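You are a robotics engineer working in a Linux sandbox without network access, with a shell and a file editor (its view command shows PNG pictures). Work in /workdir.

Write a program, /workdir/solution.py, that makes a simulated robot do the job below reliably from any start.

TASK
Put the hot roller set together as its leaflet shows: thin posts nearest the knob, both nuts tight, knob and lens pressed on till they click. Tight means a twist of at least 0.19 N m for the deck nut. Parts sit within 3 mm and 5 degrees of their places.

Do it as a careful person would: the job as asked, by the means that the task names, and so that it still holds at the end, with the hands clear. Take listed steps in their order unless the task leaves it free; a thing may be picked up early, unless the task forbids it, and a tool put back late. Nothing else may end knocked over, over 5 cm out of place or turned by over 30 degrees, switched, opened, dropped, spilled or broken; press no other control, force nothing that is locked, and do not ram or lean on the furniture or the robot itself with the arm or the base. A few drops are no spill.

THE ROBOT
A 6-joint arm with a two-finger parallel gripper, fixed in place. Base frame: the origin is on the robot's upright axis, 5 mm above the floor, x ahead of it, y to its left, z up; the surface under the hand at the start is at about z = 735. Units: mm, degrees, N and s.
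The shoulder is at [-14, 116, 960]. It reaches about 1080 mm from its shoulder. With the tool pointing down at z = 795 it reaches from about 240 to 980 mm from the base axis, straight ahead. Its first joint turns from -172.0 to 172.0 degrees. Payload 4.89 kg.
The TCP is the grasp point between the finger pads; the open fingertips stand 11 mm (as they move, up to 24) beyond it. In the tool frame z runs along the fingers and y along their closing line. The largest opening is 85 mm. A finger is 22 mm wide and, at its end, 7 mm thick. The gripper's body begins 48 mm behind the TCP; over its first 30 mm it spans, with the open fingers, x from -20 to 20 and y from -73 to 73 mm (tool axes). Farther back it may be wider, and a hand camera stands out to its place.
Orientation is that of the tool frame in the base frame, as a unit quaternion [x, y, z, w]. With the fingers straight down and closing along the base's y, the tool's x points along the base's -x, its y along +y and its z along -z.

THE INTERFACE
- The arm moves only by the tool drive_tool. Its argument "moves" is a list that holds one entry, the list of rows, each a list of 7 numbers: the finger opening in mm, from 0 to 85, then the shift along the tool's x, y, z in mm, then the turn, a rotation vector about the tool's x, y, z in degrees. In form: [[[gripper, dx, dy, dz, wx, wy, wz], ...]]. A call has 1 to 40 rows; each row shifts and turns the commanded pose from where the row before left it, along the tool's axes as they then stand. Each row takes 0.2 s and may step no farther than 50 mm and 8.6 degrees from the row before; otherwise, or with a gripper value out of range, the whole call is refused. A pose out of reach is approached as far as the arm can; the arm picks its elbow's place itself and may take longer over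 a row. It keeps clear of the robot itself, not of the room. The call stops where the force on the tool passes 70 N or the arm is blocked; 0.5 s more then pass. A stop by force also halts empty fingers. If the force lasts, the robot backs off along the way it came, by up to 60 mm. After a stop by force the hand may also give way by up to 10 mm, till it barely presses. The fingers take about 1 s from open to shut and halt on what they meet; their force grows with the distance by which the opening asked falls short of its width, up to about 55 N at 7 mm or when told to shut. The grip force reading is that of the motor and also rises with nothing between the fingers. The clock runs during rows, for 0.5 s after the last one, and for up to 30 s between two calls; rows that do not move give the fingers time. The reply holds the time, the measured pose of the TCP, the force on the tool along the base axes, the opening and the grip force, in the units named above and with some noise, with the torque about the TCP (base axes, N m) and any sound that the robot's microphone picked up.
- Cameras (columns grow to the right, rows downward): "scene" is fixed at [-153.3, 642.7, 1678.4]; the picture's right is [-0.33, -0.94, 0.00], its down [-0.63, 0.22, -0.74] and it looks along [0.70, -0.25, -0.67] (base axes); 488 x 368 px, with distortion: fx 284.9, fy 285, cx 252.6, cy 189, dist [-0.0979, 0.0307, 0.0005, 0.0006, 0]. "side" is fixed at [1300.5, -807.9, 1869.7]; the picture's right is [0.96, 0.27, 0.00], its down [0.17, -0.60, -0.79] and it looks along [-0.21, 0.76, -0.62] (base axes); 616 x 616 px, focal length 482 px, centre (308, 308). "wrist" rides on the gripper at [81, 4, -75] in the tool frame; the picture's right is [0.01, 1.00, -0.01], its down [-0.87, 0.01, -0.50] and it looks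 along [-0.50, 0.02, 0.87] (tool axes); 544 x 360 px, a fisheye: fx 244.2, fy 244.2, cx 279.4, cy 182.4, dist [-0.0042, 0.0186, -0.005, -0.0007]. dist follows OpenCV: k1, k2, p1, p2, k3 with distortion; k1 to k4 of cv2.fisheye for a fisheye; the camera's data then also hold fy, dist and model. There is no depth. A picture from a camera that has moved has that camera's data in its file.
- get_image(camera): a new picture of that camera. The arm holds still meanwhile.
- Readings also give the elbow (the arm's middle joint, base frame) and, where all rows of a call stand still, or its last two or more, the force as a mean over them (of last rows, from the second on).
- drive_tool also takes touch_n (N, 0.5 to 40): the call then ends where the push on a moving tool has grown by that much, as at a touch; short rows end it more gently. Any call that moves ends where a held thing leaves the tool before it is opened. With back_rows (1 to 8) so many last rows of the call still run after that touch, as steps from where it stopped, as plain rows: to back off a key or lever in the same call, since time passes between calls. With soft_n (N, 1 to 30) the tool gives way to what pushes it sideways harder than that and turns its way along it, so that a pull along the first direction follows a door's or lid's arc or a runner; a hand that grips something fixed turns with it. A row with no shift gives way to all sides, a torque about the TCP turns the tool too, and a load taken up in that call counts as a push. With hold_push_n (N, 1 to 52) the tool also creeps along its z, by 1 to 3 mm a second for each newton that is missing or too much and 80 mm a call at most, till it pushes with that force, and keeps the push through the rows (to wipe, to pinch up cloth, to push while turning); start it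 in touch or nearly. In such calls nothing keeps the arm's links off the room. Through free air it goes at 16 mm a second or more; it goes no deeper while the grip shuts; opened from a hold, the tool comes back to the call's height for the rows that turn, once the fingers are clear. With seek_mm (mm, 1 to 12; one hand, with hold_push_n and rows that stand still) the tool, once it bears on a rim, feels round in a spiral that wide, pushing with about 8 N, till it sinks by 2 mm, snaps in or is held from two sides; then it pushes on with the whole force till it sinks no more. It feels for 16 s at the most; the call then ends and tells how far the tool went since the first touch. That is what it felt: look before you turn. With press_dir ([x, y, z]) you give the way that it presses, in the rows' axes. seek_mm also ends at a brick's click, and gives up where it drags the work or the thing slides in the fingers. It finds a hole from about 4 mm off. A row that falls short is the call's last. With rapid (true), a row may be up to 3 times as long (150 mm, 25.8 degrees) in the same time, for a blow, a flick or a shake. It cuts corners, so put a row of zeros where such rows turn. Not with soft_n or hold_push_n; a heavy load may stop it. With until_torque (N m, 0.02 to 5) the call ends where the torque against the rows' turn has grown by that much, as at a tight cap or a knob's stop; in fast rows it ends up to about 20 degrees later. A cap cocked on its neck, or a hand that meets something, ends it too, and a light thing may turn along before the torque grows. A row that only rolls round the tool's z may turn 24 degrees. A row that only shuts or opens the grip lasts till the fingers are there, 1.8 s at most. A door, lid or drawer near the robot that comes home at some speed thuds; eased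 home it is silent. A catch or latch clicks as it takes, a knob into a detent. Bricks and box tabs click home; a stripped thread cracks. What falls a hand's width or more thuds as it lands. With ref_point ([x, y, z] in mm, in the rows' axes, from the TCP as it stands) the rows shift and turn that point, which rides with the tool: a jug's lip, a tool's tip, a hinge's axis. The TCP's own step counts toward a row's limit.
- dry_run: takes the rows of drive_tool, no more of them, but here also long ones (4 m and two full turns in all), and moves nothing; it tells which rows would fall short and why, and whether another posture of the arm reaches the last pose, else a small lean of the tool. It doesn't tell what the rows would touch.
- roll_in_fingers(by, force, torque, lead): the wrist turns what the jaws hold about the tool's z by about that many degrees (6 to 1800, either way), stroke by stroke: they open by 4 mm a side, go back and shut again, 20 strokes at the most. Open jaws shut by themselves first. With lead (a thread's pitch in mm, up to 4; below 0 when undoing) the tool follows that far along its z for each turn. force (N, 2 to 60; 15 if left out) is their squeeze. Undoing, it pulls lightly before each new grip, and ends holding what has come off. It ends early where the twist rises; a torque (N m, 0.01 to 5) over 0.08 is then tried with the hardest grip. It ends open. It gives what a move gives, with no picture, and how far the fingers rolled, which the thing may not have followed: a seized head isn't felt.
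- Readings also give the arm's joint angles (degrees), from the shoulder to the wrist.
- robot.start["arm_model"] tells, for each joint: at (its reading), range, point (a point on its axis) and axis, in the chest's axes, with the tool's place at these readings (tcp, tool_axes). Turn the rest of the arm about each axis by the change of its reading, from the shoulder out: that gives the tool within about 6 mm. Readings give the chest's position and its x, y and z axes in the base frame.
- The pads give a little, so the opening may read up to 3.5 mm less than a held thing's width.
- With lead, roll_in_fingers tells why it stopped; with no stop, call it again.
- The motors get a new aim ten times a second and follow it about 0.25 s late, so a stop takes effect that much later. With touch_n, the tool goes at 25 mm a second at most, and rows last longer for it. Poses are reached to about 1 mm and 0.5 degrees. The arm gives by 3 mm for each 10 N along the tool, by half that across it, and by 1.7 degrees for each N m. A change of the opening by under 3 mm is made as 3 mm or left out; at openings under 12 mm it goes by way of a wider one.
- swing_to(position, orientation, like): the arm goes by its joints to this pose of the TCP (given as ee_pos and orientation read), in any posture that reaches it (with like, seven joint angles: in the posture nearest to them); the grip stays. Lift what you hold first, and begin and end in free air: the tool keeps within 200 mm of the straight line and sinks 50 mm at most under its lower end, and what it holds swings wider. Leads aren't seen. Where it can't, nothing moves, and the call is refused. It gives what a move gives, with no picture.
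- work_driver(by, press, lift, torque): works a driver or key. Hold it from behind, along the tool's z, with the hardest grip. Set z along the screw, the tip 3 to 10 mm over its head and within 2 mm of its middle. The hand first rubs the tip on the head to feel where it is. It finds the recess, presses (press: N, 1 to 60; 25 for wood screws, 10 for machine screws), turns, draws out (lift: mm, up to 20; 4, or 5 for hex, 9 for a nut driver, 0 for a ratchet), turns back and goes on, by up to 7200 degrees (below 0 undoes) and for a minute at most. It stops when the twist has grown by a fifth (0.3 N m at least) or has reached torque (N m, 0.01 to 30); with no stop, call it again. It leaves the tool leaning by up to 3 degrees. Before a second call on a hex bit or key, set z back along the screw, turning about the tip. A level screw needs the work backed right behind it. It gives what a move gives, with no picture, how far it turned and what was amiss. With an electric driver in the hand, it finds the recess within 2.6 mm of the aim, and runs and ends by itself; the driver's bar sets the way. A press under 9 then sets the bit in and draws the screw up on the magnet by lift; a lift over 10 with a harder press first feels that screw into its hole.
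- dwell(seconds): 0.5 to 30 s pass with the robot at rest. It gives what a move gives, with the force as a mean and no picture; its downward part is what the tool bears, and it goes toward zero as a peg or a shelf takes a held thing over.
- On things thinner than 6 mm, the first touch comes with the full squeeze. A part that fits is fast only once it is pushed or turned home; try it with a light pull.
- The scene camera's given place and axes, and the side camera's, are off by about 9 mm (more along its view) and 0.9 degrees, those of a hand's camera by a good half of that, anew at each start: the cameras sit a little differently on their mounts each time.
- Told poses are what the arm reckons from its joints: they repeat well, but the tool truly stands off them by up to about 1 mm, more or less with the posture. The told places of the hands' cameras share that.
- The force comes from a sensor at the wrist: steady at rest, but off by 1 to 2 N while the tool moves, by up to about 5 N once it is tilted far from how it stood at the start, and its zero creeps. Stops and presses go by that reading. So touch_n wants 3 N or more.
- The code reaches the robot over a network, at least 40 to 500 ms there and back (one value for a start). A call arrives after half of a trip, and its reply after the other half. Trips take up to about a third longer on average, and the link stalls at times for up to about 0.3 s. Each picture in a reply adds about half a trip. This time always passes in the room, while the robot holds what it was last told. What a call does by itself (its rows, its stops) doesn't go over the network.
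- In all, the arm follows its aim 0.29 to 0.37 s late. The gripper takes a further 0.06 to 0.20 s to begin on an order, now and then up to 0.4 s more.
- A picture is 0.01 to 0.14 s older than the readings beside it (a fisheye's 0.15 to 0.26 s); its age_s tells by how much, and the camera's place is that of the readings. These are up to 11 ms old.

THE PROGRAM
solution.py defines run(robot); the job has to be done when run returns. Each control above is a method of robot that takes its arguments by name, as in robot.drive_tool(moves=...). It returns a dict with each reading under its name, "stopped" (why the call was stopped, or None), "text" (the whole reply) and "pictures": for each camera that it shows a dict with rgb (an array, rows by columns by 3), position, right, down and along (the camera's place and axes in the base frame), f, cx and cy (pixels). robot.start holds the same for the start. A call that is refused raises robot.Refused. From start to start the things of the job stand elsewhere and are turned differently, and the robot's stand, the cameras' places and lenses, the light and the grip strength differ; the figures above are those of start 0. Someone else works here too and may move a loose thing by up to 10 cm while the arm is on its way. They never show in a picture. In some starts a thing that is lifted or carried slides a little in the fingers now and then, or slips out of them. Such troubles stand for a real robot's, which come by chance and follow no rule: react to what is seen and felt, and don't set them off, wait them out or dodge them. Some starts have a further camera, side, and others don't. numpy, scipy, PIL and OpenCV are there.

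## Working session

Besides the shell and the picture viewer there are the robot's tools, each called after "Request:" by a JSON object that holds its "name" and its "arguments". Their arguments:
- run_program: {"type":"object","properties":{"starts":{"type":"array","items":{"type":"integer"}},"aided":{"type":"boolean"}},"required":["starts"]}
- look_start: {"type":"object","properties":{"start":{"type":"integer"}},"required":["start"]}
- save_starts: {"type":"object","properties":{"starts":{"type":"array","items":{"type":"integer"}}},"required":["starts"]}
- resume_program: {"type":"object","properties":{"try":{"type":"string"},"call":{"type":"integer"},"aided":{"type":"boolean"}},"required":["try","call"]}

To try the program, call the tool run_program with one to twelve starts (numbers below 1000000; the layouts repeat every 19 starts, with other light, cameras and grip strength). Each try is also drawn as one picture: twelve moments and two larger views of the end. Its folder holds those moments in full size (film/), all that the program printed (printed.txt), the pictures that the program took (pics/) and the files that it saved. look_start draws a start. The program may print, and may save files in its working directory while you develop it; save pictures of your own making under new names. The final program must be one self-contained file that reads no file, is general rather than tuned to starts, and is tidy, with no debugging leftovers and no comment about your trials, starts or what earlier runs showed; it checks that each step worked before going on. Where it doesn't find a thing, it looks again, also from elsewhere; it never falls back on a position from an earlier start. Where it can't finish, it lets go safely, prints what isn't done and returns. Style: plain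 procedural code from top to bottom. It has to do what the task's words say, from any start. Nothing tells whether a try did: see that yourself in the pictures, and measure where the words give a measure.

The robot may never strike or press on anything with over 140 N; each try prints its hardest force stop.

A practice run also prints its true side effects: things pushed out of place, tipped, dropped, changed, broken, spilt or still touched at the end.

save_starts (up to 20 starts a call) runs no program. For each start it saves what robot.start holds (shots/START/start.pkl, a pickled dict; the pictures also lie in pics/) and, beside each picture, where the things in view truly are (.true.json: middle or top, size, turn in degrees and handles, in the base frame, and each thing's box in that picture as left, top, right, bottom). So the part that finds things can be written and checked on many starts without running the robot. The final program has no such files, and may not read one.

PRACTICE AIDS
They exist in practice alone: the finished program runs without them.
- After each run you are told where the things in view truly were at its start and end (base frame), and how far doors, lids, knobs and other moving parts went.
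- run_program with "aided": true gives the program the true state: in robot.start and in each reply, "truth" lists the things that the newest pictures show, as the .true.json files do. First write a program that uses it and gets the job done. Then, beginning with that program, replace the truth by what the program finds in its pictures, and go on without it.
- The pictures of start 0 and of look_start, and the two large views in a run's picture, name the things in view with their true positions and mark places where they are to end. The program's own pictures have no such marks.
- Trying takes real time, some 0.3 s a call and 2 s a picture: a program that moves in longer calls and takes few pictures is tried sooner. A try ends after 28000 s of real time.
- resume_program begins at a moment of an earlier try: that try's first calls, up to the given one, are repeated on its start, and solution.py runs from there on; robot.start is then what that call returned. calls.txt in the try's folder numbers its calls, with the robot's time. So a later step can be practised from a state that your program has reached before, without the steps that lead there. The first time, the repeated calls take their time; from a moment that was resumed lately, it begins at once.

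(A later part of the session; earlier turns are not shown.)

```bash
cd /workdir && cat src/20_vision* src/25_find*
```

```text
def picture(data, on_hand):
    """A camera's reply as the vision code wants it; "free" masks out the rim and the fingers."""
    fisheye = data.get("model") == "fisheye"
    axes = Rotation.from_matrix(np.array([data["right"], data["down"], data["along"]]).T).as_matrix()
    pic = dict(told=pose(data["position"], axes),
               dist=data.get("dist", np.zeros(4)), fisheye=fisheye, fx=data["f"], fy=data.get("fy", data["f"]),
               cx=data["cx"] - 0.5, cy=data["cy"] - 0.5, rgb=np.array(data["rgb"], np.uint8))
    height, width = pic["rgb"].shape[:2]
    free = np.ones((height, width), np.uint8)
    if fisheye:
        lit = (cv2.blur(pic["rgb"].max(-1), (5, 5)) > 22).astype(np.uint8)
        rows, columns = np.mgrid[:height, :width]
        radius = np.hypot(columns - pic["cx"], rows - pic["cy"])
        free[radius > radius[lit > 0].max(initial=0) - 8] = 0
    if on_hand:
        S.setdefault("mount", inv(S["tool"]) @ pic["told"])
        pic["tool"] = pic["told"] @ inv(S["mount"])
        for block in finger_blocks(S["opening"]):
            corners = np.round(project(pic, apply(pic["tool"], block))).astype(np.int32)
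            cv2.fillConvexPoly(free, cv2.convexHull(corners), 0)
        free[int(project(pic, apply(pic["tool"], (38, 0, -64)))[1]):] = 0
    margin = 5 if S.get("calibrated") else 21
    free = cv2.erode(free, np.ones((margin, margin), np.uint8), borderValue=0)
    pic["free"] = free.astype(np.float32)
    return pic


# ------------------------------------------------------------------ colour

def ramp(x, zero, one):
    return np.clip((x - zero) / (one - zero), 0, 1).astype(np.float32)


def tones(rgb):
    """Brightness, green against magenta, and red against blue."""
    r, g, b = np.moveaxis(rgb * S["balance"], -1, 0)
    return np.stack([(r + g + b) / 3, g - (r + b) / 2, 0.866 * (r - b)], -1).astype(np.float32)


def learn_colours(pics):
    """White balance from the paper and cream things in view, and the table's own colour."""
    pixels = np.vstack([cv2.blur(pic["rgb"], (3, 3))[pic["free"] > 0][::7] for pic in pics]).astype(float)
    S["balance"] = np.ones(3)
    t = tones(pixels)
    pale = pixels[(np.abs(t[:, 1]) < 0.09 * t[:, 0]) & (np.abs(t[:, 2]) < 0.3 * t[:, 0]) & (pixels.max(1) < 250)]
    if len(pale) > 100:
        white = np.median(pale[pale.sum(1) >= np.percentile(pale.sum(1), 85)], 0) / [1.04, 1.0, 0.96]
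        S["balance"] = white.mean() / white
    t = tones(pixels)
    chroma = t[:, 1:] / (t[:, :1] + 8)
    green = (chroma[:, 0] > 0.1) & (np.abs(chroma[:, 1]) < 0.35) & (t[:, 0] > 35)
    S["cloth"] = np.median(chroma[green], 0) if green.sum() > 100 else np.array([0.22, -0.09])


def colour_map(pic, colour):
    """How well each pixel fits a named colour, from 0 to 1."""
    maps = pic.setdefault("maps", {})
    if not maps:
        t = tones(pic["rgb"])
        soft = cv2.GaussianBlur(t, (0, 0), 0.8)
        chroma = soft[..., 1:] / (soft[..., :1] + 8)
        strength = np.linalg.norm(chroma, axis=-1)
        hue = np.degrees(np.arctan2(chroma[..., 0], chroma[..., 1])) + 30
        cloth = S["cloth"]
        along = chroma @ cloth / (cloth @ cloth)
        aside = np.abs(chroma @ (cloth[::-1] * [1, -1])) / (cloth @ cloth)
        green = ramp(along, 0.35, 0.65) * ramp(aside, 1.0, 0.6)
        small = cv2.resize(np.dstack([green * t[..., 0], green]), None, fx=1 / 8, fy=1 / 8,
                           interpolation=cv2.INTER_AREA)
        spread = cv2.GaussianBlur(small, (0, 0), 5) + 0.02 * small.mean((0, 1)) + [1e-3, 1e-5]
        bright = t[..., 0] / cv2.resize(spread[..., 0] / spread[..., 1], t.shape[1::-1])
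        plain = ramp(along, 0.6, 0.3) * ramp(strength, 0.42, 0.27)
        tint = lambda wanted, half, least: (ramp(np.abs(wrap(hue - wanted)), half + 10, half)
                                            * ramp(strength, 0.6 * least, least))
        maps.update(green=green, other=1 - green, bare=ramp(along, 0.6, 0.8) * ramp(aside, 0.6, 0.4),
                    plain=plain * ramp(chroma[..., 0], -0.2, -0.1),
                    light=plain * ramp(bright, 1.05, 1.3),
                    grey=ramp(along, 0.6, 0.3) * ramp(strength, 0.26, 0.16) * ramp(bright, 1.25, 0.95),
                    purple=tint(290, 28, 0.22), red=tint(2, 16, 0.9), pink=tint(330, 18, 0.5),
                    yellow=tint(48, 16, 0.7), blue=tint(210, 22, 0.45))
    return maps[colour]


def floor_grid(centre, reach, step):
    line = np.arange(-reach, reach + step / 2, step)
    x, y = np.meshgrid(centre[0] + line, centre[1] + line)
    return np.stack([x, y, np.full_like(x, S["table"])], -1)


def colour_at(pics, colour, points):
    """A colour's mean over the pictures at points in space; near and steep views count most."""
    total, weight = 0.0, 0.0
    for pic in pics:
        ray = camera_pose(pic)[:3, 3] - points
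        uv = project(pic, points)
        w = sample(pic["free"], uv) * (ray[..., 2] / (ray * ray).sum(-1) * 300) ** 2
        total, weight = total + w * sample(colour_map(pic, colour), uv), weight + w
    return total / (weight + 1e-9)


def patch_kernel(form, outer, inner, yaw, step):
    half = int(np.linalg.norm(outer) * S["scale"] / step) + 1
    line = (np.arange(6 * half + 3) - 3 * half - 1) * step / 3 / S["scale"]
    x, y = np.meshgrid(line, line)
    if form == "rod":
        inside = (np.hypot(x, y) <= outer) & (np.hypot(x, y) >= inner)
    else:
        c, s, _ = heading(yaw)
        u, v = np.abs(c * x + s * y), np.abs(c * y - s * x)
        inside = (u <= outer[0]) & (v <= outer[1]) & ((u >= inner[0]) | (v >= inner[1]))
    kernel = cv2.resize(inside.astype(np.float32), (2 * half + 1,) * 2, interpolation=cv2.INTER_AREA)
    return kernel / kernel.sum()


def peaks(score, radius, least, count):
    """Indices of the highest local maxima."""
    score, found = score.copy(), []
    while len(found) < count and score.max() > least:
        row, column = np.unravel_index(score.argmax(), score.shape)
        found.append((row, column))
        cv2.circle(score, (int(column), int(row)), int(radius), 0, -1)
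    return found


def propose(kind, pics, centre, reach, count, layers=None):
    """Rough poses, best first, at which the colours look like an upright part of this kind."""
    step = 5.0 if kind in ("case", "case outline", "deck") else 2.0
    layers = {} if layers is None else layers
    grid = floor_grid(centre, reach, step)
    best, best_yaw = np.zeros(grid.shape[:2], np.float32), np.zeros(grid.shape[:2])
    for yaw in np.arange(0, 180, 5) if PATCHES[kind][0][3] == "box" else [0]:
        score = 1.0
        for colour, wanted, height, form, outer, inner in PATCHES[kind]:
            if (colour, height, step) not in layers:
                layer = colour_at(pics, colour, grid + UP * height * S["scale"])
                layers[colour, height, step] = layer.astype(np.float32)
            share = cv2.filter2D(layers[colour, height, step], -1, patch_kernel(form, outer, inner, yaw, step))
            score = score * (share if wanted else 1 - share)
        best_yaw[score > best] = yaw
        best = np.maximum(best, score)
    spacing = 30 if kind in HEATERS else 20 if step < 3 else 100
    return [(flat_pose(*grid[at], best_yaw[at]), best[at]) for at in peaks(best, spacing / step, 0.12, count)]


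# ---------------------------------------------------------------- outlines

def sized(T):
    return T @ np.diag([S["scale"]] * 3 + [1.0])


def rim_points(solid):
    """Points round a solid, seen from above, with their outward normals."""
    form, x, y, half_x, half_y = solid[:5]
    if form == "box":
        spread = lambda half: half * ((np.arange(half // 2) + 0.5) / max(half // 2, 1) * 2 - 1)
        return np.array([(x + u, y + k * half_y, 0, k) for k in (-1, 1) for u in spread(half_x)]
                        + [(x + k * half_x, y + v, k, 0) for k in (-1, 1) for v in spread(half_y)])
    angle = np.linspace(0, 2 * np.pi, int(12 + 1.5 * half_x), endpoint=False)
    normal = np.c_[np.cos(angle), np.sin(angle)]
    return np.c_[(x, y) + half_x * normal, normal if form == "rod" else -normal]


def corners(solid):
    """Points along the lower and upper edge of a solid."""
    return np.array([(x, y, z) for x, y in rim_points(solid)[::3, :2] for z in solid[5:7]])


def hull(kind):
    return np.vstack([corners(solid) for solid in SOLIDS[kind] if solid[0] != "hole"])


def middle(kind, T):
    return apply(sized(T), (0, 0, max(solid[6] for solid in SOLIDS[kind]) / 2))


def end_for_end(kind):
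    """Turns a part over about its middle."""
    return pose(2 * middle(kind, np.eye(4)), turn((0, 1, 0), 180))


def hidden(kind, points, eye, grow=-0.25):
    """Which points, in a part's own frame, its solids hide from the eye."""
    ray = eye - points
    ray[np.abs(ray) < 1e-9] = 1e-9
    blocked = np.zeros(len(points), bool)
    for form, x, y, half_x, half_y, bottom, top, _ in SOLIDS[kind]:
        if form == "hole":
            continue
        offset = points - (x, y, (bottom + top) / 2)
        half = np.array([half_x, half_y, (top - bottom) / 2]) + grow
        a, b = (-half - offset) / ray, (half - offset) / ray
        enter, leave = np.minimum(a, b).max(1), np.maximum(a, b).min(1)
        if form == "rod":
            square = (ray[:, :2] ** 2).sum(1)
            nearest = -(offset[:, :2] * ray[:, :2]).sum(1) / square
            spread = np.sqrt(np.maximum(nearest ** 2 - ((offset[:, :2] ** 2).sum(1) - half[0] ** 2) / square, 0))
            enter, leave = np.maximum(enter, nearest - spread), np.minimum(leave, nearest + spread)
        blocked |= (enter < leave) & (leave * np.linalg.norm(ray, axis=1) > 2.5) & (enter < 1)
    return blocked


def outline(kind, T, pic, screens=()):
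    """A part's edge points that a picture shows, with their pixels and pixel normals."""
    camera = camera_pose(pic)[:3, 3]
    eye = apply(inv(sized(T)), camera)
    found = []
    for solid in SOLIDS[kind]:
        form, x, y, radius, _, bottom, top, edges = solid
        if form != "hole" and tilt_of(T) > 30:
            edges += "btv" if form == "rod" else "bt"
        if not edges:
            continue
        rim = rim_points(solid)
        wall = ((eye[:2] - rim[:, :2]) * rim[:, 2:]).sum(1) > 0
        for height, face, flag in ((bottom, eye[2] < bottom, "b"), (top, eye[2] > top, "t")):
            keep = rim[(wall ^ face) & (flag in edges) | wall & face & ("c" in edges)]
            zero = np.zeros(len(keep))
            found.append(np.c_[keep[:, :2], zero + height, -keep[:, 3], keep[:, 2], zero])
        if "v" in edges:
            towards = eye[:2] - (x, y)
            for side in (-1, 1):
                angle = bearing(towards) + side * np.degrees(np.arccos(min(1, radius / np.linalg.norm(towards))))
                found.append([(*((x, y, z) + radius * heading(angle)), 0, 0, 1) for z in np.arange(bottom + 1, top, 2)])
    found = np.vstack(found)
    points = found[:, :3]
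    world = apply(sized(T), points)
    uv = project(pic, world)
    tangent = project(pic, apply(sized(T), points + 0.1 * found[:, 3:])) - uv
    seen = (sample(pic["free"], uv) > 0.99) & ~hidden(kind, points, eye)
    if kind == "case":
        x, y, z = points.T
        seen &= (z < 20) | (z > 32) | (np.abs(x) > 124) | (np.abs(y + 22) > 117)
        seen &= (z > 5) | (np.abs(np.cross(unit(eye - points), found[:, 3:])[:, 2]) > 0.1)
    for other, place in screens:
        local = inv(sized(place))
        seen &= ~hidden(other, apply(local, world), apply(local, camera), 1.0)
    return points[seen], uv[seen], unit(tangent[seen][:, ::-1] * [1, -1])


def edge_image(pic, kind):
    """The case is told by its colour alone, as its gloss and shadows make false edges."""
    if kind == "case outline":
        return 100 * colour_map(pic, "purple")[..., None].repeat(2, -1)
    weights = (0.12, 1.5, 0.5) if kind in ("case", "lid") else (0.3, 1.5, 1.2) if kind in ROLLERS else (0.7, 1.5, 0.8)
    if weights not in pic:
        pic[weights] = cv2.GaussianBlur(tones(pic["rgb"]) * np.float32(weights), (0, 0), 0.6)
    return pic[weights]


def find_edges(image, uv, normal, span):
    """For each pixel, the offset along its normal to the clearest edge, and whether there is one."""
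    offsets = np.arange(-span - 0.5, span + 0.51, 0.25)
    along = normal[:, None, ::-1] * [1, -1]
    line = uv[:, None] + normal[:, None] * np.arange(-span - 1.25, span + 1.26, 0.25)[:, None]
    profile = sum(sample(image, line + k * along) for k in (-1, 0, 1)) / 3
    slope = np.linalg.norm(profile[:, 6:] + profile[:, 5:-1] - profile[:, 1:-5] - profile[:, :-6], axis=-1)
    crest = np.zeros(slope.shape, bool)
    crest[:, 1:-1] = (slope[:, 1:-1] >= slope[:, :-2]) & (slope[:, 1:-1] > slope[:, 2:])
    best = (crest * slope / (1 + (offsets / (span + 0.5)) ** 2)).argmax(1)
    return offsets[best], (best > 0) & (slope[np.arange(len(uv)), best] > 6)


def edge_match(kind, poses, pics, screens=()):
    """For nearby poses of a part: how well the pictures' edges run along its outline, up to 1."""
    total, count = np.zeros(len(poses)), 0
    stack = np.array([sized(T) for T in poses])
    for pic in pics:
        points, _, normal = outline(kind, poses[len(poses) // 2], pic, screens)
        thin = max(1, len(points) * len(poses) // 150000)
        points, normal = points[::thin], normal[::thin]
        uv = project(pic, np.einsum("kij,nj->kni", stack[:, :3, :3], points) + stack[:, None, :3, 3])
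        image = edge_image(pic, kind)
        across, along = (np.linalg.norm(sample(image, uv + d) - sample(image, uv - d), axis=-1)
                         for d in (1.2 * normal, 1.2 * normal[:, ::-1] * [1, -1]))
        total += ((across - along) / (across + along + 6)).sum(1)
        count += len(points)
    return total / max(count, 12)


def solve(residual, sigma, start, spread):
    """Robust least squares, with each unknown tied to zero by its sigma."""
    x, free = start.copy(), np.flatnonzero(sigma)
    for _ in range(3):
        r = residual(x)
        J = np.stack([(residual(x + 0.01 * np.eye(len(x))[i]) - r) / 0.01 for i in free], 1)
        w = 0.5 / (1 + (r / spread) ** 2)
        H = J.T @ (J * w[:, None]) + np.diag(1 / sigma[free] ** 2)
        x[free] -= np.linalg.solve(H, J.T @ (w * r) + x[free] / sigma[free] ** 2)
    return x


def fit(kind, T, pics, sigma, about=None, screens=(), spans=(3, 2, 1.5, 1)):
    """Fits a part's outline to the pictures; gives its pose and the share of edge points that agree.

    sigma tells how far the part may shift and turn in the frame "about". Seven more
    values free the size of the set (in percent) and the hand camera's mounting as well.
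    """
    about = T if about is None else about
    sigma = np.r_[sigma, np.zeros(13 - len(sigma))]
    scale, mount_error = S["scale"], S["mount_error"]

    def placed(x):
        S["scale"], S["mount_error"] = scale * (1 + x[6] / 100), mount_error @ twist(x[7:])
        return about @ twist(x) @ inv(about) @ T

    def residual(x):
        M = sized(placed(x))
        return np.concatenate([((project(pic, apply(M, p)) - uv) * n).sum(1) for pic, p, uv, n in matches])

    x = np.zeros(13)
    for span in spans:
        matches, count = [], 0
        for pic in pics:
            points, uv, normal = outline(kind, placed(x), pic, screens)
            offset, good = find_edges(edge_image(pic, kind), uv, normal, span)
            matches.append((pic, points[good], (uv + normal * offset[:, None])[good], normal[good]))
            count += len(points)
        x = solve(residual, sigma, x, 0.2 + span / 3)
    agreement = (np.abs(residual(x)) < 0.8).sum() / max(count, 12)
    return placed(x), agreement


def bore_shows(kind, T, pics):
    """How much darker the middle of a cap's underside is than the face round it; 0.2 where it isn't seen."""
    radius = 0.75 * SOLIDS[kind][0][3]
    points = apply(sized(T), [[r * heading(angle) for angle in range(0, 360, 30)] for r in (1.3, radius)])
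    shares = []
    for pic in pics:
        uv = project(pic, points)
        if unit(T[:3, 3] - camera_pose(pic)[:3, 3]) @ T[:3, 2] > 0.35 and sample(pic["free"], uv).min() > 0.99:
            bore, face = np.median(sample(pic["rgb"], uv).max(-1), 1)
            shares.append(np.clip(1 - bore / (face + 1), 0, 0.4))
    return np.mean(shares or [0.2])


def assess(kind, T, pics, sigma, screens=(), **options):
    """Fits a part; gives its pose and how sure that is, up to about 1."""
    T, agreement = fit(kind, T, pics, sigma, screens=screens, **options)
    sure = (agreement + edge_match(kind, [T], pics, screens)[0]) / 2
    if kind in CAPS:
        sure += 0.3 * (bore_shows(kind, T, pics) - bore_shows(kind, T @ end_for_end(kind), pics))
    return T, sure


def is_round(kind):
    return SOLIDS[kind][0][0] == "rod"


def on_table(kind):
    """The freedom of a part that stands on the table."""
    return (8, 8, 0, 0, 0, 0 if is_round(kind) else 5)


def best_views(pics, T, count):
    """The pictures that show a place largest."""
    def merit(pic):
        ring = T[:3, 3] + [15 * heading(a) + 30 * UP for a in range(0, 360, 60)]
        ray = camera_pose(pic)[:3, 3] - T[:3, 3]
        return sample(pic["free"], project(pic, ring)).mean() * ray[2] / (ray @ ray)
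    return [pic for pic in sorted(pics, key=merit, reverse=True)[:count] if merit(pic) > 0] or pics[:1]


def snap(kind, T, pics, reach, step, yaws=(0,), screens=()):
    """The pose on a grid round T whose outline matches best."""
    line = np.arange(-reach, reach + step / 2, step)
    best = (-9.0, T)
    for yaw in yaws:
        turned = T @ flat_pose(0, 0, 0, yaw)
        poses = [shifted(turned, (x, y, 0)) for x in line for y in line]
        score = edge_match(kind, poses, pics, screens)
        if score.max() > best[0]:
            best = (score.max(), poses[score.argmax()])
    return best[1]


# ----------------------------------------------------------- finding parts

def sharpen(kind, T, pics):
    """From a rough pose to the exact one; gives the part's kind, its pose and how sure that is."""
    pics = best_views(pics, T, 3)
    if kind == "lid":
        T = snap(kind, T, pics, 4, 2, np.arange(0, 90, 2))
    elif is_round(kind):
        T = snap(kind, T, pics, 3, 1)
    else:
        T = snap("medium heater" if kind in HEATERS else kind, T, pics, 6, 1.5, np.arange(-4.5, 5, 1.5))
    choices = [(kind, T)]
    if kind in HEATERS:
        choices = [(other, T) for other in HEATERS]
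    elif kind == "deck":
        choices.append((kind, T @ flat_pose(0, 0, 0, 180)))
    results = [(other, *assess(other, guess, pics, on_table(other))) for other, guess in choices]
    return max(results, key=lambda result: result[2])


def body_colour(kind, T, pics):
    """Whether a roller's body has the colour of its size rather than that of another."""
    axis = apply(sized(T), [(0, 0, z) for z in range(6, 52, 5)])
    shares = {name: colour_at(pics, colour, axis).mean() for name, (_, _, colour) in ROLLERS.items()}
    return shares[kind] >= 0.3 * max(shares.values()) - 0.03


def detect(kind, pics, centre, reach, count, layers=None):
    """Upright loose parts of a kind (for a heater: of any heater) as (kind, pose, sureness), best first."""
    found = []
    for T, score in propose(kind, pics, centre, reach, 4 * count + 8, layers):
        if not taken_ground(T[:3, 3]) and len(found) < count:
            which, exact, sure = sharpen(kind, T, pics)
            if kind not in ROLLERS or body_colour(kind, exact, pics):
                found.append((which, exact, sure * min(1.0, 0.5 + score)))
    return sorted((f for f in found if f[2] > 0.33), key=lambda f: -f[2])


def taken_ground(point):
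    """Whether a point lies under the case or the leaflet, or off the table."""
    x, y, _ = apply(inv(sized(S["case"])), point)
    return abs(x) < 125 and abs(y + 22) < 118 or leaflet_distance(point) < 0 or table_margin(point) < 0


def rough_case(pics):
    """The middle of the case, to a few centimetres, or None."""
    found = propose("case", pics, S["shoulder"] + (350, 0, 0), 900, 1)
    return found[0][0] if found and found[0][1] > 0.25 else None


def calibrate(rough, pics):
    """Fits the case, the size of the set, the table's height and the hand camera's mounting together.

    The outline comes first, as it can't be mistaken; the ledge may then be on any of four sides.
    """
    sigma = (20, 20, 15, 0, 0, 8, 6, 6, 6, 10, 0.7, 0.7, 0.7)
    results = []
    for quarter in (0, 90):
        S.update(scale=1.0, mount_error=np.eye(4))
        outer, _ = fit("case outline", rough @ flat_pose(0, 0, 0, quarter), pics, sigma, spans=(25, 18, 12, 8, 5, 3))
        begin = {key: S[key] for key in ("scale", "mount_error")}
        for half in (0, 180):
            S.update(begin)
            T = outer @ flat_pose(0, 0, 0, half) @ flat_pose(0, 22 * S["scale"], 0)
            T, agreement = fit("case", T, pics, sigma, spans=(4, 3, 3, 2, 1.5, 1))
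            results.append((agreement, dict(case=T, table=T[2, 3], scale=S["scale"], mount_error=S["mount_error"])))
    log("sides", [round(r[0], 2) for r in results])  #D
    agreement, best = max(results, key=lambda result: result[0])
    S.update(best)
    return agreement


def find_leaflet(pics):
    """The easel near the case, which the hand has to keep clear of: its foot's pose and its size, or None."""
    slope = pose(axes=turn((1, 0, 0), LEAFLET_SLOPE))
    paper = [(x, y, 0) for x in np.linspace(-185, 185, 9) for y in (15, 70, 150, 250)]
    around = [(x, -22, 0) for x in np.linspace(-185, 185, 12)] + [(x, y, 0) for x in (-240, 240) for y in (20, 70, 150)]
    points = apply(slope, paper + around)
    grid = floor_grid(S["case"][:3, 3], 450, 15).reshape(-1, 3)
    ahead = bearing(S["case"][:3, 3] - S["shoulder"])
    grid = grid[(grid - S["case"][:3, 3]) @ heading(ahead) > 0]
    best = (0.0, None)
    for yaw in ahead - 90 + np.arange(-48, 49, 6):
        light = colour_at(pics, "light", grid[:, None] + points @ turn(UP, yaw).T)
        score = light[:, :len(paper)].mean(1) - light[:, len(paper):].mean(1)
        if score.max() > best[0]:
            best = (score.max(), flat_pose(*grid[score.argmax()], yaw))
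    if best[0] < 0.3:
        return None
    scale, results = S["scale"], []
    for aside in (-15, 0, 15):
        S["scale"], foot = 1.05, best[1] @ pose((aside, 0, 0))
        T, agreement = fit("leaflet", foot @ slope, pics, (20, 20, 0, 0, 0, 8, 5), foot, spans=(12, 9, 7, 5, 3, 2))
        results.append((agreement + S["scale"] / 2, T @ inv(slope), S["scale"]))
    S["scale"] = scale
    return max(results, key=lambda result: result[0])[1:]


def leaflet_distance(points):
    """Distance of points from the easel, which is shaped like a tent."""
    foot, size = S["leaflet"]
    x, y, z = np.moveaxis(apply(inv(foot), points), -1, 0)
    run, rise, _ = heading(LEAFLET_SLOPE)
    ridge = 294 * size * run
    return np.max([np.abs(x) - 207 * size, (np.abs(y - ridge) - ridge) * rise + z * run, z - 294 * size * rise], 0)


def solid_distance(kind, T, points):
    """Distance of points from a part; below zero inside it."""
    local = apply(inv(sized(T)), points)
    nearest = np.full(local.shape[:-1], 999.0)
    for form, x, y, half_x, half_y, bottom, top, _ in SOLIDS[kind]:
        if form != "hole":
            u, v, w = np.moveaxis(np.abs(local - (x, y, (bottom + top) / 2)), -1, 0)
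            excess = [u - half_x, v - half_y] if form == "box" else [np.hypot(u, v) - half_x]
            excess = np.array(excess + [w - (top - bottom) / 2])
            nearest = np.minimum(nearest, np.linalg.norm(np.maximum(excess, 0), axis=0) + np.minimum(excess.max(0), 0))
    return nearest * S["scale"]


def map_table(pics):
    """Finds the table's outline; gives the highest points that things on it can reach up to."""
    grid = floor_grid(S["case"][:3, 3], 900, 6)
    green = cv2.morphologyEx((colour_at(pics, "green", grid) > 0.6).astype(np.uint8), cv2.MORPH_OPEN, np.ones((3, 3)))
    _, labels, stats, _ = cv2.connectedComponentsWithStats(green)
    top = labels == 1 + stats[1:, cv2.CC_STAT_AREA].argmax()
    S["outline"] = cv2.minAreaRect(grid[top][:, :2].astype(np.float32))
    spots = grid[table_margin(grid) > 0]
    heights = np.zeros(len(spots))
    for height in np.arange(8, 280, 8):
        rising = np.flatnonzero(heights == height - 8)
        clear, views = 0.0, 0.0
        for pic in pics:
            uv = project(pic, spots[rising] + UP * height)
            seen = sample(pic["free"], uv)
            clear, views = clear + seen * sample(colour_map(pic, "bare"), uv), views + seen
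        heights[rising[(clear < 0.8) & (views > 1.5)]] = height
    return (spots + UP * heights[:, None])[heights > 0]


def table_margin(points):
    """How far points lie inside the table's edge."""
    centre, size, yaw = S["outline"]
    return (np.array(size) / 2 - np.abs(apply(inv(flat_pose(*centre, 0, yaw)), points)[..., :2])).min(-1)


def overlap(kind, T, part):
    """Whether a part of this kind at T would stand where a known part is."""
    return min(solid_distance(kind, T, middle(part["kind"], part["pose"])),
               solid_distance(part["kind"], part["pose"], middle(kind, T))) < 6


def missing(kind):
    return COUNTS[kind] - sum(part["kind"] == kind for part in S["parts"])


def forget(part):
    S["parts"] = [other for other in S["parts"] if other is not part]


def remember(kind, T):
    """Adds a loose part to the list; what was taken for clutter there is this part."""
    S["parts"].append(dict(kind=kind, pose=T, seat=None))
    points = S["clutter"].data
    feet = points * (1, 1, 0) + UP * (S["table"] + 5)
    S["clutter"] = cKDTree(points[solid_distance(kind, T, feet) > 25])


def take_stock(kinds, pics, centre, reach):
    """Adds the missing parts that the pictures show upright on the table to the list of parts."""
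    found, layers = [], {}
    for kind in {"medium heater" if kind in HEATERS else kind for kind in kinds if missing(kind)}:
        found += detect(kind, pics, centre, reach, 6 if kind in HEATERS else COUNTS[kind] + 3, layers)
    for kind, T, sure in sorted(found, key=lambda f: -f[2]):
        if missing(kind) and sure > (0.33 if kind == "lid" else 0.44) and not any(overlap(kind, T, p) for p in S["parts"]):
            remember(kind, T)
            log("stock", kind, T[:2, 3], round(yaw_of(T), 1), round(sure, 2), off(kind, T))  #D
```

```bash
cd /workdir && cat src/30_arm* src/35_motion* src/40_survey*
```

```text
# ------------------------------------------------------------ arm and hand

def read_arm_model(model):
    """Link lengths and joint limits from the robot's own description."""
    point, axis = np.array(model["point"]), np.array(model["axis"])
    across = axis[1]
    level = lambda v: np.linalg.norm(v - (v @ across) * across)
    wrist = point[6] + ((point[5] - point[6]) @ axis[6]) * axis[6]
    S["links"] = (level(point[3] - point[1]), level(point[4] - point[3]), (wrist - point[0]) @ across,
                  level(wrist - point[4]), np.linalg.norm(model["tcp"] - wrist))
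    S["shoulder"] = point[0] + S["robot"].start["chest position"]
    S["limits"] = np.delete(np.array(model["range"]), 2, 0) + [3, -3]
    S["limits"][2, 0] = 12
    S["limits"][4] = 25, 155


def solve_arm(T):
    """Joint angles for tool poses, and the places of the elbow and the wrist's joints."""
    upper, fore, side, link, reach = S["links"]
    x, z = T[..., :3, 0], T[..., :3, 2]
    wrist = T[..., :3, 3] - reach * z - S["shoulder"]
    radius = np.maximum(np.hypot(wrist[..., 0], wrist[..., 1]), side + 1)
    swing = np.arctan2(wrist[..., 1], wrist[..., 0]) - np.arcsin(side / radius)
    out = np.stack([np.cos(swing), np.sin(swing), 0 * swing], -1)
    left = np.cross(UP, out)
    ahead = unit(np.cross(z, left))
    dot = lambda a, b: (a * b).sum(-1)
    far, high = dot(wrist - link * ahead, out), (wrist - link * ahead)[..., 2]
    elbow = np.arccos(np.clip((far ** 2 + high ** 2 - upper ** 2 - fore ** 2) / (2 * upper * fore), -1, 1))
    lift = np.arctan2(far, high) - np.arctan2(fore * np.sin(elbow), upper + fore * np.cos(elbow))
    pitch = lift + elbow + np.arctan2(ahead[..., 2], dot(ahead, out))
    roll = np.arctan2(dot(x, np.cross(ahead, z)), -dot(x, ahead))
    angles = np.degrees(np.stack([swing, lift, elbow, pitch, np.arccos(dot(z, left)), roll], -1))
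    knee = upper * (np.sin(lift)[..., None] * out + np.cos(lift)[..., None] * UP)
    places = np.stack([knee, wrist - link * ahead - side * left, wrist - link * ahead, wrist], -2)
    return angles, places + S["shoulder"]


def reachable(T):
    angles, places = solve_arm(T)
    inside = ((angles >= S["limits"][:, 0]) & (angles <= S["limits"][:, 1])).all(-1)
    return inside & (np.linalg.norm((places[..., 1, :] - S["shoulder"])[..., :2], axis=-1) > 150)


def tip_depth(opening):
    """How far the fingertips stand beyond the TCP; they swing forward as they shut."""
    return np.sqrt(57.5 ** 2 - (opening / 2 - 5.7) ** 2) - 33.0


def fingertips(opening):
    """The outer corners of the fingertips in the tool frame."""
    return np.array([(x, side * (opening / 2 + 7), tip_depth(opening)) for x in (-11, 11) for side in (-1, 1)])


def hand_balls(opening):
    """Balls (x, y, z, radius) in the tool frame that fill the gripper and its camera."""
    half, tip = opening / 2, tip_depth(opening)
    finger = [(x, half + 3.7, tip - h, 3.9) for x in (-7.3, 0, 7.3) for h in (3.9, 9, 15, 22, 29, 35)]
    finger += [(x, half + y, tip - h, 5.0) for x in (-3, 3)
               for y, h in ((8.5, 13), (10, 19), (13, 25), (17, 31), (21, 37))]
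    finger += [(x, half + 8, tip - 45, 7.5) for x in (-12, 0, 12)]
    for t in np.linspace(0, 1, 4):
        finger += [(x, (half + 24) * (1 - t) + 59 * t, (tip - 50) * (1 - t) - 75 * t, 9.0) for x in (-6, 6)]
    finger += [(x, 0.5 * half + 14, -56, 10.0) for x in (-10, 10)] + [(0, 38, -85, 18.0)]
    body = [(0, 0, z, 43.0) for z in (-108, -135, -160, -185, -210)]
    body += [(-47, y, z, 19.0) for y in (-20, 0, 20) for z in (-92, -108)]
    eye = S["mount"][:3, 3]
    body += [(eye[0] + 7, eye[1] + y, eye[2] - 14, 20.0) for y in (-12, 12)] + [(55, 0, -108, 14.0)]
    finger = np.array(finger)
    return np.vstack([finger, finger * [1, -1, 1, 1], body])


def finger_blocks(opening):
    """Corners of blocks in the tool frame that hide the view of the hand camera."""
    half, tip = opening / 2, tip_depth(opening)
    spans = ((11.5, -0.3, 7.5, 0.5, 38), (8.5, 0, 14.5, 8, 45), (20.5, 0, 15, 37, 70), (15, 0, 34, 42, 70),
             (15, 20, 62 - half / 2, 55, 85))
    return [np.array([(x, side * (half + y), tip - h) for x in (-wide, wide) for y in (y0, y1) for h in (h0, h1)])
            for wide, y0, y1, h0, h1 in spans for side in (-1, 1)]


# ------------------------------------------------------------------ moving

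def note(reply):
    """Keeps the readings of a reply."""
    S["tool"] = pose(reply["ee_pos"], Rotation.from_quat(reply["orientation"]).as_matrix())
    S["opening"] = reply["opening"]
    S["force"] = np.array(reply.get("mean force", reply["contact_force"]))
    S["clicked"] |= any(sound in str(reply.get("heard")) for sound in ("snap", "click"))
    return reply


def drive(path, **options):
    """Drives the tool through poses, one row each, and gives the last reply."""
    rows = [[round(float(v), 4) for v in (S["grip"], *untwist(inv(A) @ B))] for A, B in zip([S["tool"], *path], path)]
    for first in range(0, len(rows), 40):
        reply = note(S["robot"].drive_tool(moves=[rows[first:first + 40]], **options))
        if reply["stopped"]:
            break
    part = S["held"]
    if part is not None and ("left the tool" in str(reply["stopped"]) or S["opening"] < 0.8):
        note(S["robot"].drive_tool(moves=[[[0.0] * 7] * 5]))
        if S["opening"] < 0.8:
            S["held"] = None
            forget(part)
        raise RuntimeError(f"the {part['kind']} slipped")
    return reply


def set_grip(opening):
    S["grip"] = float(np.clip(opening, 0, 85))
    return drive([S["tool"]] * 3)


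def look():
    """A picture from the hand camera."""
    return picture(S["robot"].get_image(camera="wrist")["pictures"]["wrist"], True)


def line(A, B, pace=1.0):
    """Rows from A to B that begin and end gently; the hand turns the way round that the wrist allows."""
    change = B[:3, :3] @ A[:3, :3].T
    short = np.degrees(np.arctan2(change[1, 0] - change[0, 1], change[0, 0] + change[1, 1]))
    paths = []
    for spin in (short, short - np.copysign(360, short)):
        rest = Rotation.from_matrix(A[:3, :3].T @ turn(UP, -spin) @ B[:3, :3]).as_rotvec()
        length = max(np.linalg.norm(B[:3, 3] - A[:3, 3]) / 48, (abs(spin) + np.degrees(np.linalg.norm(rest))) / 8.4)
        steps = np.array([0.25])
        while steps.sum() * pace < length:
            count = np.arange(len(steps) + 1)
            steps = np.minimum(0.25 + 0.4 * np.minimum(count, count[::-1]), 1)
        paths.append([pose(A[:3, 3] + t * (B[:3, 3] - A[:3, 3]),
                           turn(UP, t * spin) @ A[:3, :3] @ Rotation.from_rotvec(t * rest).as_matrix())
                      for t in np.cumsum(steps) / steps.sum()])
        roll = solve_arm(np.array([A] + paths[-1]))[0][:, 5]
        if np.abs(np.diff(roll)).max() < 180:
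            return paths[-1]
    return paths[0]


def part_balls(kind, in_hand):
    """Small balls in the tool frame along the edges of a held part."""
    points = apply(sized(in_hand), hull(kind))
    return np.c_[points, np.ones(len(points))]


def room_at(points, skip=(), clutter=True):
    """How far points are from the things on the table; exact up to about 90 mm."""
    room = leaflet_distance(points) - 6
    for part in [dict(kind="case", pose=S["case"])] + S["parts"]:
        if not any(part is other for other in skip):
            size = np.hypot(*SOLIDS[part["kind"]][0][3:5]) + 130
            near = np.linalg.norm(points - middle(part["kind"], part["pose"]), axis=-1) < size
            room[near] = np.minimum(room[near], solid_distance(part["kind"], part["pose"], points[near]))
    low = (points[..., 2] < S["table"] + 340) & clutter
    room[low] = np.minimum(room[low], S["clutter"].query(points[low], distance_upper_bound=130)[0] - 6)
    return room


def clearance(tools, balls, skip=()):
    """For each tool pose, how far balls in the tool frame and the wrist stay from all things."""
    points = np.einsum("kij,nj->kni", tools[:, :3, :3], balls[:, :3]) + tools[:, None, :3, 3]
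    room = np.minimum(room_at(points, skip), points[..., 2] - S["table"] + np.where(balls[:, 3] < 6, 4, -4))
    joints = solve_arm(tools)[1][:, 1:]
    wrist = np.minimum(leaflet_distance(joints), joints[..., 2] - S["table"] - 55).min(1) - 75
    return np.minimum((room - balls[:, 3]).min(1), wrist)


def moving_balls():
    """The hand with what it holds, and the parts to leave out of a clearance."""
    balls = hand_balls(S["opening"])
    if S["held"] is None:
        return balls, ()
    return np.vstack([balls, part_balls(S["held"]["kind"], S["in_hand"])]), (S["held"],)


def aloft(T, balls):
    """A tool pose raised until the balls pass over everything but the leaflet."""
    lowest = (apply(T, balls[:, :3])[:, 2] - balls[:, 3]).min()
    return shifted(T, UP * max(0.0, S["table"] + TRAVEL_HEIGHT * S["scale"] - lowest))


def route(goal):
    """A clear path to a pose, or None: straight if that will do, else higher up or nearer to the robot."""
    start = S["tool"]
    if "clutter" not in S:
        return line(start, goal)
    balls, skip = moving_balls()
    wanted = min(20.0, clearance(np.array([start, goal]), balls, skip).min() - 2)

    def way_out(T, distance, rise):
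        """Up, then aside if it is cramped there, then towards the robot."""
        shifts = [(0, 0, 0)] + [45 * heading(angle) for angle in range(0, 360, 30)]
        near = np.array([shifted(aloft(T, balls), shift) for shift in shifts])
        aside = near[(np.minimum(clearance(near, balls, skip), 15) + 1000 * reachable(near)).argmax()]
        out = (aside[:3, 3] - S["shoulder"]) * (1, 1, 0)
        return [T, near[0], aside, shifted(aside, UP * rise - unit(out) * min(distance, np.linalg.norm(out) - 430))]

    best = (min(wanted, 2.0), None)
    for detour in (None, (0, 0), (80, 0), (60, 80), (160, 0), (160, 100), (280, 40), (120, 220), (400, 150)):
        stops = way_out(start, *detour) + way_out(goal, *detour)[::-1] if detour else [start, goal]
        path = [T for A, B in zip(stops, stops[1:]) if not np.allclose(A, B) for T in line(A, B)] or [goal]
        fine = np.array([T for A, B in zip([start] + path, path) for T in ((2 * A + B) / 3, (A + 2 * B) / 3, B)])
        room = clearance(fine, balls, skip).min()
        if reachable(np.array(path[1:] + [goal])).all() and room > best[0]:
            best = (room, path)
            if room >= wanted:
                break
    return best[1]


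def go(goal):
    """Moves through free air to a pose."""
    path = route(goal)
    if path is None:
        raise RuntimeError("no clear way for the arm")
    if drive(path + [goal])["stopped"]:
        raise RuntimeError("the arm was stopped on its way")


def move(goal, pace=1.0, **options):
    """Moves straight to a nearby pose."""
    return drive(line(S["tool"], goal, pace) + [goal], **options)


def feel(goal, force):
    """Moves straight to a nearby pose, the last bit very slowly; a touch ends the move."""
    near = shifted(goal, 4 * unit(S["tool"][:3, 3] - goal[:3, 3]))
    return drive(line(S["tool"], near) + line(near, goal, 0.025) + [goal], touch_n=force)


def hover(tool):
    """A tool pose drawn back along the fingers, far enough to look at what was between them."""
    return tool @ pose((0, 0, -max(aloft(tool, hand_balls(30))[2, 3] - tool[2, 3], 60)))


# --------------------------------------------------------------- surveying

def sweep(ahead, stations):
    """Pictures from high above the table, from (radius, angle) stations round the robot's axis."""
    side = 1 if wrap(bearing(S["tool"][:3, 3] - S["shoulder"]) - ahead) > 0 else -1
    height = S["table"] + 335
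    if "clutter" not in S:
        go(shifted(S["tool"], UP * max(0.0, height - S["tool"][2, 3])))
    pics = []
    for radius, angle in stations:
        spot = S["shoulder"] + radius * heading(ahead + side * angle)
        go(pose((*spot[:2], height), hand_axes(ahead + side * angle)))
        pics.append(look())
    return pics


def view_pose(point, yaw, lean, distance):
    """The tool pose from which the hand camera sees a point at that distance, clear of the fingers."""
    axes = hand_axes(yaw, lean)
    return pose(point - axes @ (S["mount"][:3, 3] + distance * unit((-0.3, 0, 0.95))), axes)


def case_bearing(start):
    """In which direction the fixed cameras see the purple case."""
    pics = [picture(data, False) for name, data in start["pictures"].items() if name != "wrist"]
    grid = floor_grid(S["shoulder"], 950, 8) + 25 * UP
    total = 0.0
    for pic in pics:
        r, g, b = np.moveaxis(cv2.GaussianBlur(pic["rgb"].astype(np.float32), (0, 0), 0.8), -1, 0)
        total = total + sample(ramp((np.minimum(r, b) - g) / (r + g + b + 30), 0.04, 0.08), project(pic, grid))
    score = cv2.blur(total, (27, 27)) * (grid[..., 0] > 0)
    spot = grid.reshape(-1, 3)[score.argmax()] if score.max() > 0.15 else S["tool"][:3, 3]
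    return bearing(spot - S["shoulder"])


def survey():
    """Finds the case, the leaflet, the table and the loose parts, and calibrates the hand camera."""
    ahead = case_bearing(S["robot"].start)
    pics = []
    for offset in (0, 50, -50):
        pics += sweep(np.clip(ahead + offset, -100, 100), FIRST_STATIONS)
        learn_colours(pics)
        rough = rough_case(pics)
        if rough is not None:
            break
    else:
        raise RuntimeError("the case was not found")
    calibrate(rough, best_views(pics, rough, 4))
    ahead, close = bearing(rough[:3, 3] - S["shoulder"]), []
    centre = apply(sized(S["case"]), (0, -22, 25)) - 20 * heading(ahead)
    S["leaflet"], S["clutter"] = find_leaflet(pics), cKDTree([(0, 0, 0)])
    for yaw, lean in ((0, 28), (70, -15), (140, 10), (-20, -22), (-95, 15)):
        views = np.array([view_pose(centre, ahead + yaw, lean * share, 215) for share in (1, 0.6, 0.2)])
        views = views[reachable(views) & (clearance(views, hand_balls(85)) > 25)]
        if len(views):
            go(aloft(views[0], hand_balls(85)))
            close.append(look())
    agreement = calibrate(rough, close + best_views(pics, rough, 3))
    log("calibrated", len(close), agreement, S["scale"], S["table"], untwist(S["mount_error"]), off("case", S["case"]))  #D
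    if agreement < 0.45:
        raise RuntimeError("the case could not be measured")
    S["calibrated"] = True
    S["parts"] = []
    map_room(pics + close)


def map_room(pics):
    """Finds the leaflet, the table and the parts; whatever else stands on the table is clutter."""
    S["leaflet"] = find_leaflet(pics)
    if S["leaflet"] is None:
        raise RuntimeError("the leaflet was not found")
    tops = map_table(pics)
    take_stock(COUNTS, pics, S["case"][:3, 3], 680)
    feet = tops * (1, 1, 0) + UP * (S["table"] + 5)
    other = (leaflet_distance(feet) > 25) & (table_margin(feet) > 25) & (tops[:, 2] > S["table"] + 10)
    for part in [dict(kind="case", pose=S["case"])] + S["parts"]:
        other &= solid_distance(part["kind"], part["pose"], feet) > 25
    columns = [(x, y, z) for x, y, top in tops[other] for z in np.arange(top, S["table"], -12)]
    S["clutter"] = cKDTree(np.array(columns + [(0, 0, 0)]))
```

```bash
cd /workdir && cat src/45_search* 
```

```text
# ------------------------------------------- finding what has moved or fallen

def parts_near(place, but=None):
    """The parts that may hide something at a place, as (kind, pose)."""
    return [(part["kind"], part["pose"]) for part in S["parts"] if part is not but and gap(part["pose"], place) < 250]


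def screens_for(part, place):
    return parts_near(place, part) + [("case", S["case"])]


def in_sight(kind, T, pics, screens):
    """Whether the pictures show enough of a place to tell if the part is there."""
    near = [pic for pic in pics if np.linalg.norm(camera_pose(pic)[:3, 3] - T[:3, 3]) < 520]
    seen, whole = (sum(len(outline(kind, T, pic, hiding)[0]) for pic in near) for hiding in (screens, ()))
    return seen > max(0.4 * whole, 15)


def relocate(part, pics):
    """Measures a loose part anew; tells whether it is still about where and how it was."""
    kind, T = part["kind"], part["pose"]
    screens = screens_for(part, T)
    if not in_sight(kind, T, pics, screens):
        return True
    upright = tilt_of(T) < 30
    freedom = on_table(kind) if upright else (3, 3, 0, 0, 0, 4)
    starts = [T, T @ end_for_end(kind)] if upright and kind in SMALL else [T]
    results = [assess(kind, snap(kind, start, pics, 4, 1, screens=screens), pics, freedom, screens,
                      about=pose(middle(kind, T))) for start in starts]
    T, sure = results[0]
    log("relocate", kind, round(sure, 2), round(results[-1][1], 2), untwist(inv(part["pose"]) @ T), off(kind, T)) if len(pics) == 1 or sure < 0.5 else None  #D
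    if sure < max(0.3 if kind == "lid" else 0.42, results[-1][1] - 0.1):
        return False
    part["pose"] = T
    return True


def place_case(T):
    """Takes a new pose for the case and moves the parts that are in it along."""
    for part in S["parts"]:
        if part["seat"] is not None:
            part["pose"] = T @ inv(S["case"]) @ part["pose"]
    S["case"] = T


def measure_case(pics):
    """Measures the case anew. If it seems to have moved, the hand goes to look at it from all sides."""
    before, screens = S["case"], parts_near(S["case"])
    if sum(len(outline("case", before, pic, screens)[0]) for pic in pics) < 60:
        return
    T, agreement = fit("case", before, pics, (1, 1, 0, 0, 0, 0.5), screens=screens)
    log("case", round(agreement, 2), untwist(inv(S["case"]) @ T), off("case", T)) if agreement < 0.75 or gap(T, S["case"]) > 1 else None  #D
    if agreement > 0.7 and np.abs(apply(T - before, hull("case"))).max() < 2:
        place_case(T)
    else:
        find_case()


def find_case():
    """Looks for the case round its former place."""
    pics = look_round(S["case"][:3, 3], 340)
    screens = [(S["held"]["kind"], S["held"]["pose"])] if S["held"] else []
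    best = (0.4, None)
    for rough, _ in propose("case outline", pics, S["case"][:3, 3], 330, 2):
        rough = flat_pose(*rough[:3, 3], yaw_of(S["case"]) + wrap(yaw_of(rough) - yaw_of(S["case"]), 90))
        rough = rough @ flat_pose(0, 22 * S["scale"], 0)
        inside = [(part["kind"], rough @ inv(S["case"]) @ part["pose"]) for part in S["parts"] if part["seat"]]
        rough = snap("case", rough, pics, 16, 2, np.arange(-6, 6.1, 1), inside + screens)
        T, agreement = fit("case", rough, pics, on_table("case"), screens=inside + screens)
        log("find_case", agreement, off("case", T))  #D
        best = max(best, (agreement, T), key=lambda result: result[0])
    if best[1] is None:
        raise RuntimeError("the case was not found again")
    place_case(best[1])


def best_view(point, eye):
    """The handiest tool pose that puts the hand camera at a place and shows it a point, or None."""
    balls, skip = moving_balls()
    views = []
    for yaw in range(0, 360, 15):
        for lean in (-15, 0, 12, 25, 38, 50):
            axes = hand_axes(yaw, lean)
            x, y, z = (point - eye) @ axes
            down, aside = np.degrees(np.arctan2([-x, abs(y)], z))
            if -1 < down < 33 and aside < 35:
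                view = pose(eye - axes @ S["mount"][:3, 3], axes)
                effort = np.linalg.norm(solve_arm(view)[0][3:] - solve_arm(S["tool"])[0][3:])
                views.append((abs(down - 17) + aside / 2 + effort / 3, view))
    views = np.array([view for _, view in sorted(views, key=lambda entry: entry[0])]).reshape(-1, 4, 4)
    views = views[reachable(views) & (clearance(views, np.vstack([balls, hand_balls(85)]), skip) > 25)]
    return next((view for view in views if reachable(aloft(view, balls))), None)


def look_round(point, distance, count=4):
    """Pictures of a place from different sides."""
    if S["held"] is None:
        S["grip"] = 85.0
    back, pics = bearing(S["shoulder"] - point), []
    for side, slant in ((90, 33), (0, 30), (-90, 33), (180, 30), (50, 48), (-50, 48), (0, 5), (25, 60), (-25, 60)):
        ray = turn(UP, back + side) @ turn((0, 1, 0), slant) @ UP
        for farther in (0, 45, 110):
            view = best_view(point, point + ray * (distance + farther)) if len(pics) < count else None
            if view is not None:
                go(view)
                pics.append(look())
                break
    return pics or [look()]


def unexplained(kind, pic):
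    """The part of a picture that shows the table, less the known things that look like this kind."""
    centre, size, yaw = S["outline"]
    foot, stretch = S["leaflet"]
    run, rise, _ = 294 * stretch * heading(LEAFLET_SLOPE)
    shapes = [apply(flat_pose(*centre, S["table"], yaw), corners(box(0, 0, size[0] / 2, size[1] / 2, 0, 0))),
              apply(foot, [(x * stretch, y, z) for x in np.linspace(-212, 212, 9)
                           for y, z in ((-4, 0), (run, rise), (2 * run, 0))])]
    for part in S["parts"]:
        pale = COLOURS[kind] in ("plain", "light", "grey") and (kind, part["kind"]) != ("nut", "deck")
        if pale or part["kind"] == kind:
            shapes += [apply(sized(part["pose"]), corners(solid)) for solid in SOLIDS[part["kind"]]]
    mask = np.zeros(pic["free"].shape, np.uint8)
    for points in shapes:
        cv2.fillConvexPoly(mask, cv2.convexHull(np.round(project(pic, points)).astype(np.int32)), int(points is shapes[0]))
    return cv2.erode(mask, np.ones((5, 5), np.uint8)) * pic["free"]


def likeness(kind, pics, centre, reach, step):
    """A grid in space, and how much its points have this kind's colour where nothing known stands."""
    heights = np.arange(0, 130, step) + (60 if kind == "lid" else 0)
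    grid = floor_grid(centre, reach, step)[:, :, None] + UP * heights[:, None]
    sums = 0.0
    for pic in pics:
        mask = unexplained(kind, pic)
        sums = sums + sample(np.dstack([mask * colour_map(pic, COLOURS[kind]), mask]), project(pic, grid))
    fill = (sums[..., 0] / (sums[..., 1] + 0.6)) ** 2
    likely = grid[fill > 0.1]
    fill[fill > 0.1] *= (room_at(likely, clutter=False) > 0) & (table_margin(likely) > -15)
    return grid, fill


def core(kind):
    """Points just inside a part, where it shows its own colour."""
    solids = SOLIDS[kind][:1] if kind in ROLLERS else SOLIDS[kind][1:] if kind == "lid" else SOLIDS[kind]
    shells = [corners(solid) for solid in solids if solid[0] != "hole"]
    return np.vstack([shell + share * (shell.mean(0) - shell) for shell in shells for share in (0.1, 0.4)])


def clues(kind, pics, centre, reach):
    """Places where a missing part may lie, the likeliest first."""
    grid, fill = likeness(kind, pics, centre, reach, 5)
    size = np.ptp(core(kind), axis=0).max()
    soft = gaussian_filter(fill, np.array([1, 1, 0]) * np.sqrt(size) / 5 + (0, 0, 0.7), mode="constant")
    places = peaks(soft.max(2), max(size, 50) / 5, 0.12, 3)
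    log("clues", kind, [(grid[at][soft[at].argmax()].round(), round(float(soft[at].max()), 2)) for at in places])  #D
    return [grid[at][soft[at].argmax()] for at in places]


def guesses(kind, pics, spot):
    """Poses of any attitude near a place that fill the part with its colour, as (pose, fill), best first."""
    points = core(kind) * S["scale"]
    points = points[::len(points) // 150 * 2 + 1]
    centre, size = points.mean(0), np.ptp(points, axis=0).max()
    step = np.clip(size / 30, 1.5, 4)
    grid, fill = likeness(kind, pics, spot, size + 30, step)
    fill = 0.7 * fill + 0.3 * gaussian_filter(fill, 3, mode="constant")

    def score(places, turns):
        cells = (np.einsum("kij,nj->kni", turns.as_matrix(), points - centre) + places[:, None] - grid[0, 0, 0]) / step
        return map_coordinates(fill, [cells[..., 1], cells[..., 0], cells[..., 2]], order=1).mean(1)

    random, count = np.random.default_rng(0), 300
    chance = fill.ravel().astype(float) ** 4 + 1e-12
    places = grid.reshape(-1, 3)[random.choice(fill.size, count, p=chance / chance.sum())]
    turns = Rotation.from_quat(random.normal(size=(count, 4)))
    best = score(places, turns)
    for spread in np.geomspace(1, 0.04, 250):
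        new_places = places + random.normal(size=(count, 3)) * spread * size / 6
        new_turns = Rotation.from_rotvec(random.normal(size=(count, 3)) * spread / 2) * turns
        new = score(new_places, new_turns)
        better = (new > best)[:, None]
        places, best = np.where(better, new_places, places), np.maximum(new, best)
        turns = Rotation.from_quat(np.where(better, new_turns.as_quat(), turns.as_quat()))
    return [(pose(places[i], turns[i].as_matrix()) @ pose(-centre), best[i]) for i in np.argsort(-best)]


def identify(kind, pics, spot):
    """The pose, in any attitude, of a part near a place, and how sure that is."""
    found = guesses(kind, pics, spot)
    starts = []
    for T, _ in found:
        if len(starts) < 6 and all(np.abs(untwist(inv(T) @ other)[:5]).max() > 8 for other in starts):
            starts.append(T)
    centre, own = middle(kind, starts[0]), middle(kind, np.eye(4))
    if kind in SMALL:
        starts += [pose(centre, tipped(yaw, tilt)) @ pose(-own)
                   for tilt, step in ((0, 360), (40, 60), (90, 30), (140, 60), (180, 360)) for yaw in range(0, 360, step)]
    elif kind == "lid":
        knob = core(kind).mean(0) * S["scale"]
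        starts = [pose(apply(starts[0], knob), turn(heading(side), tilt) @ turn(UP, yaw)) @ pose(-knob)
                  for side, tilt in ((0, 0), (0, 11), (90, 11), (180, 11), (270, 11)) for yaw in range(0, 90, 13)]
    elif kind == "deck":
        level = [T if tilt_of(T) < 90 else T @ pose((0, 0, 8), turn((1, 0, 0), 180)) for T in starts[:3]]
        starts = [T @ flat_pose(0, 0, 0, yaw) for T in level for yaw in (0, 180)]
    screens = screens_for(None, starts[0])
    freedom = (5, 5, 5, 15, 15, 0 if is_round(kind) else 15)
    spans = (4, 3, 3, 2, 1.5, 1) if kind in SMALL else (9, 7, 5, 4, 3, 2, 1.5, 1)
    fitted = lambda T: assess(kind, T, pics, freedom, screens, about=T @ pose(own), spans=spans)
    merit = lambda result: result[1] - min(np.abs(tilt_of(result[0]) - RESTING_TILTS).min() / 150, 0.1)
    results = sorted(map(fitted, starts), key=merit, reverse=True)
    if kind in SMALL:
        results += [fitted(T @ end_for_end(kind)) for T, _ in results[:3]]
    T, sure = max(results, key=merit)
    log("identify", kind, "fill", found[0][1], "sure", sure, "tilt", tilt_of(T), "low", apply(sized(T), hull(kind))[:, 2].min() - S["table"], middle(kind, T), off(kind, T), sorted({(round(r[1], 2), int(tilt_of(r[0]) / 10 + 0.5) * 10) for r in results})[::-1][:5])  #D
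    return unspun(T) if is_round(kind) else T, sure * min(1.0, 3 * found[0][1])


def track_down(kind, pics, centre, reach):
    """Looks closely at the places where a missing part may lie, till it is found."""
    for spot in clues(kind, pics, centre, reach):
        if missing(kind) and room_at(spot[None], clutter=False)[0] > 0:
            close = look_round(spot, 175 if is_round(kind) else 260)
            kinds = [other for other in HEATERS if missing(other)] if kind in HEATERS else [kind]
            which, T, sure = max(((other, *identify(other, close, spot)) for other in kinds), key=lambda f: f[2])
            if sure > 0.4 and not any(part["kind"] == which and overlap(which, T, part) for part in S["parts"]):
                remember(which, T)


def review(pics, centre, reach):
    """Brings the case and the list of parts up to date with new pictures."""
    measure_case(best_views(pics, S["case"], 3))
    covered = any(part["kind"] == "deck" and part["seat"] for part in S["parts"]) or missing("deck")
    for part in S["parts"]:
        if part["seat"] is None or part["kind"] in HEATERS and not covered:
            if not relocate(part, best_views(pics, part["pose"], 3)):
                forget(part)
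    take_stock([kind for kind in COUNTS if kind not in SMALL], pics, centre, reach)
    for kind in ("deck", "lid", *HEATERS, *ROLLERS, *SMALL):
        if missing(kind):
            track_down(kind, pics, centre, reach)


def search_near(point):
    spot = np.r_[point[:2], S["table"]]
    review(look_round(spot, 340), spot, 350)


def search_table():
    S["grip"] = 85.0
    centre = np.r_[S["outline"][0], S["table"]]
    review(sweep(bearing(centre - S["shoulder"]), MORE_STATIONS), centre, np.hypot(*S["outline"][1]) / 2)
```

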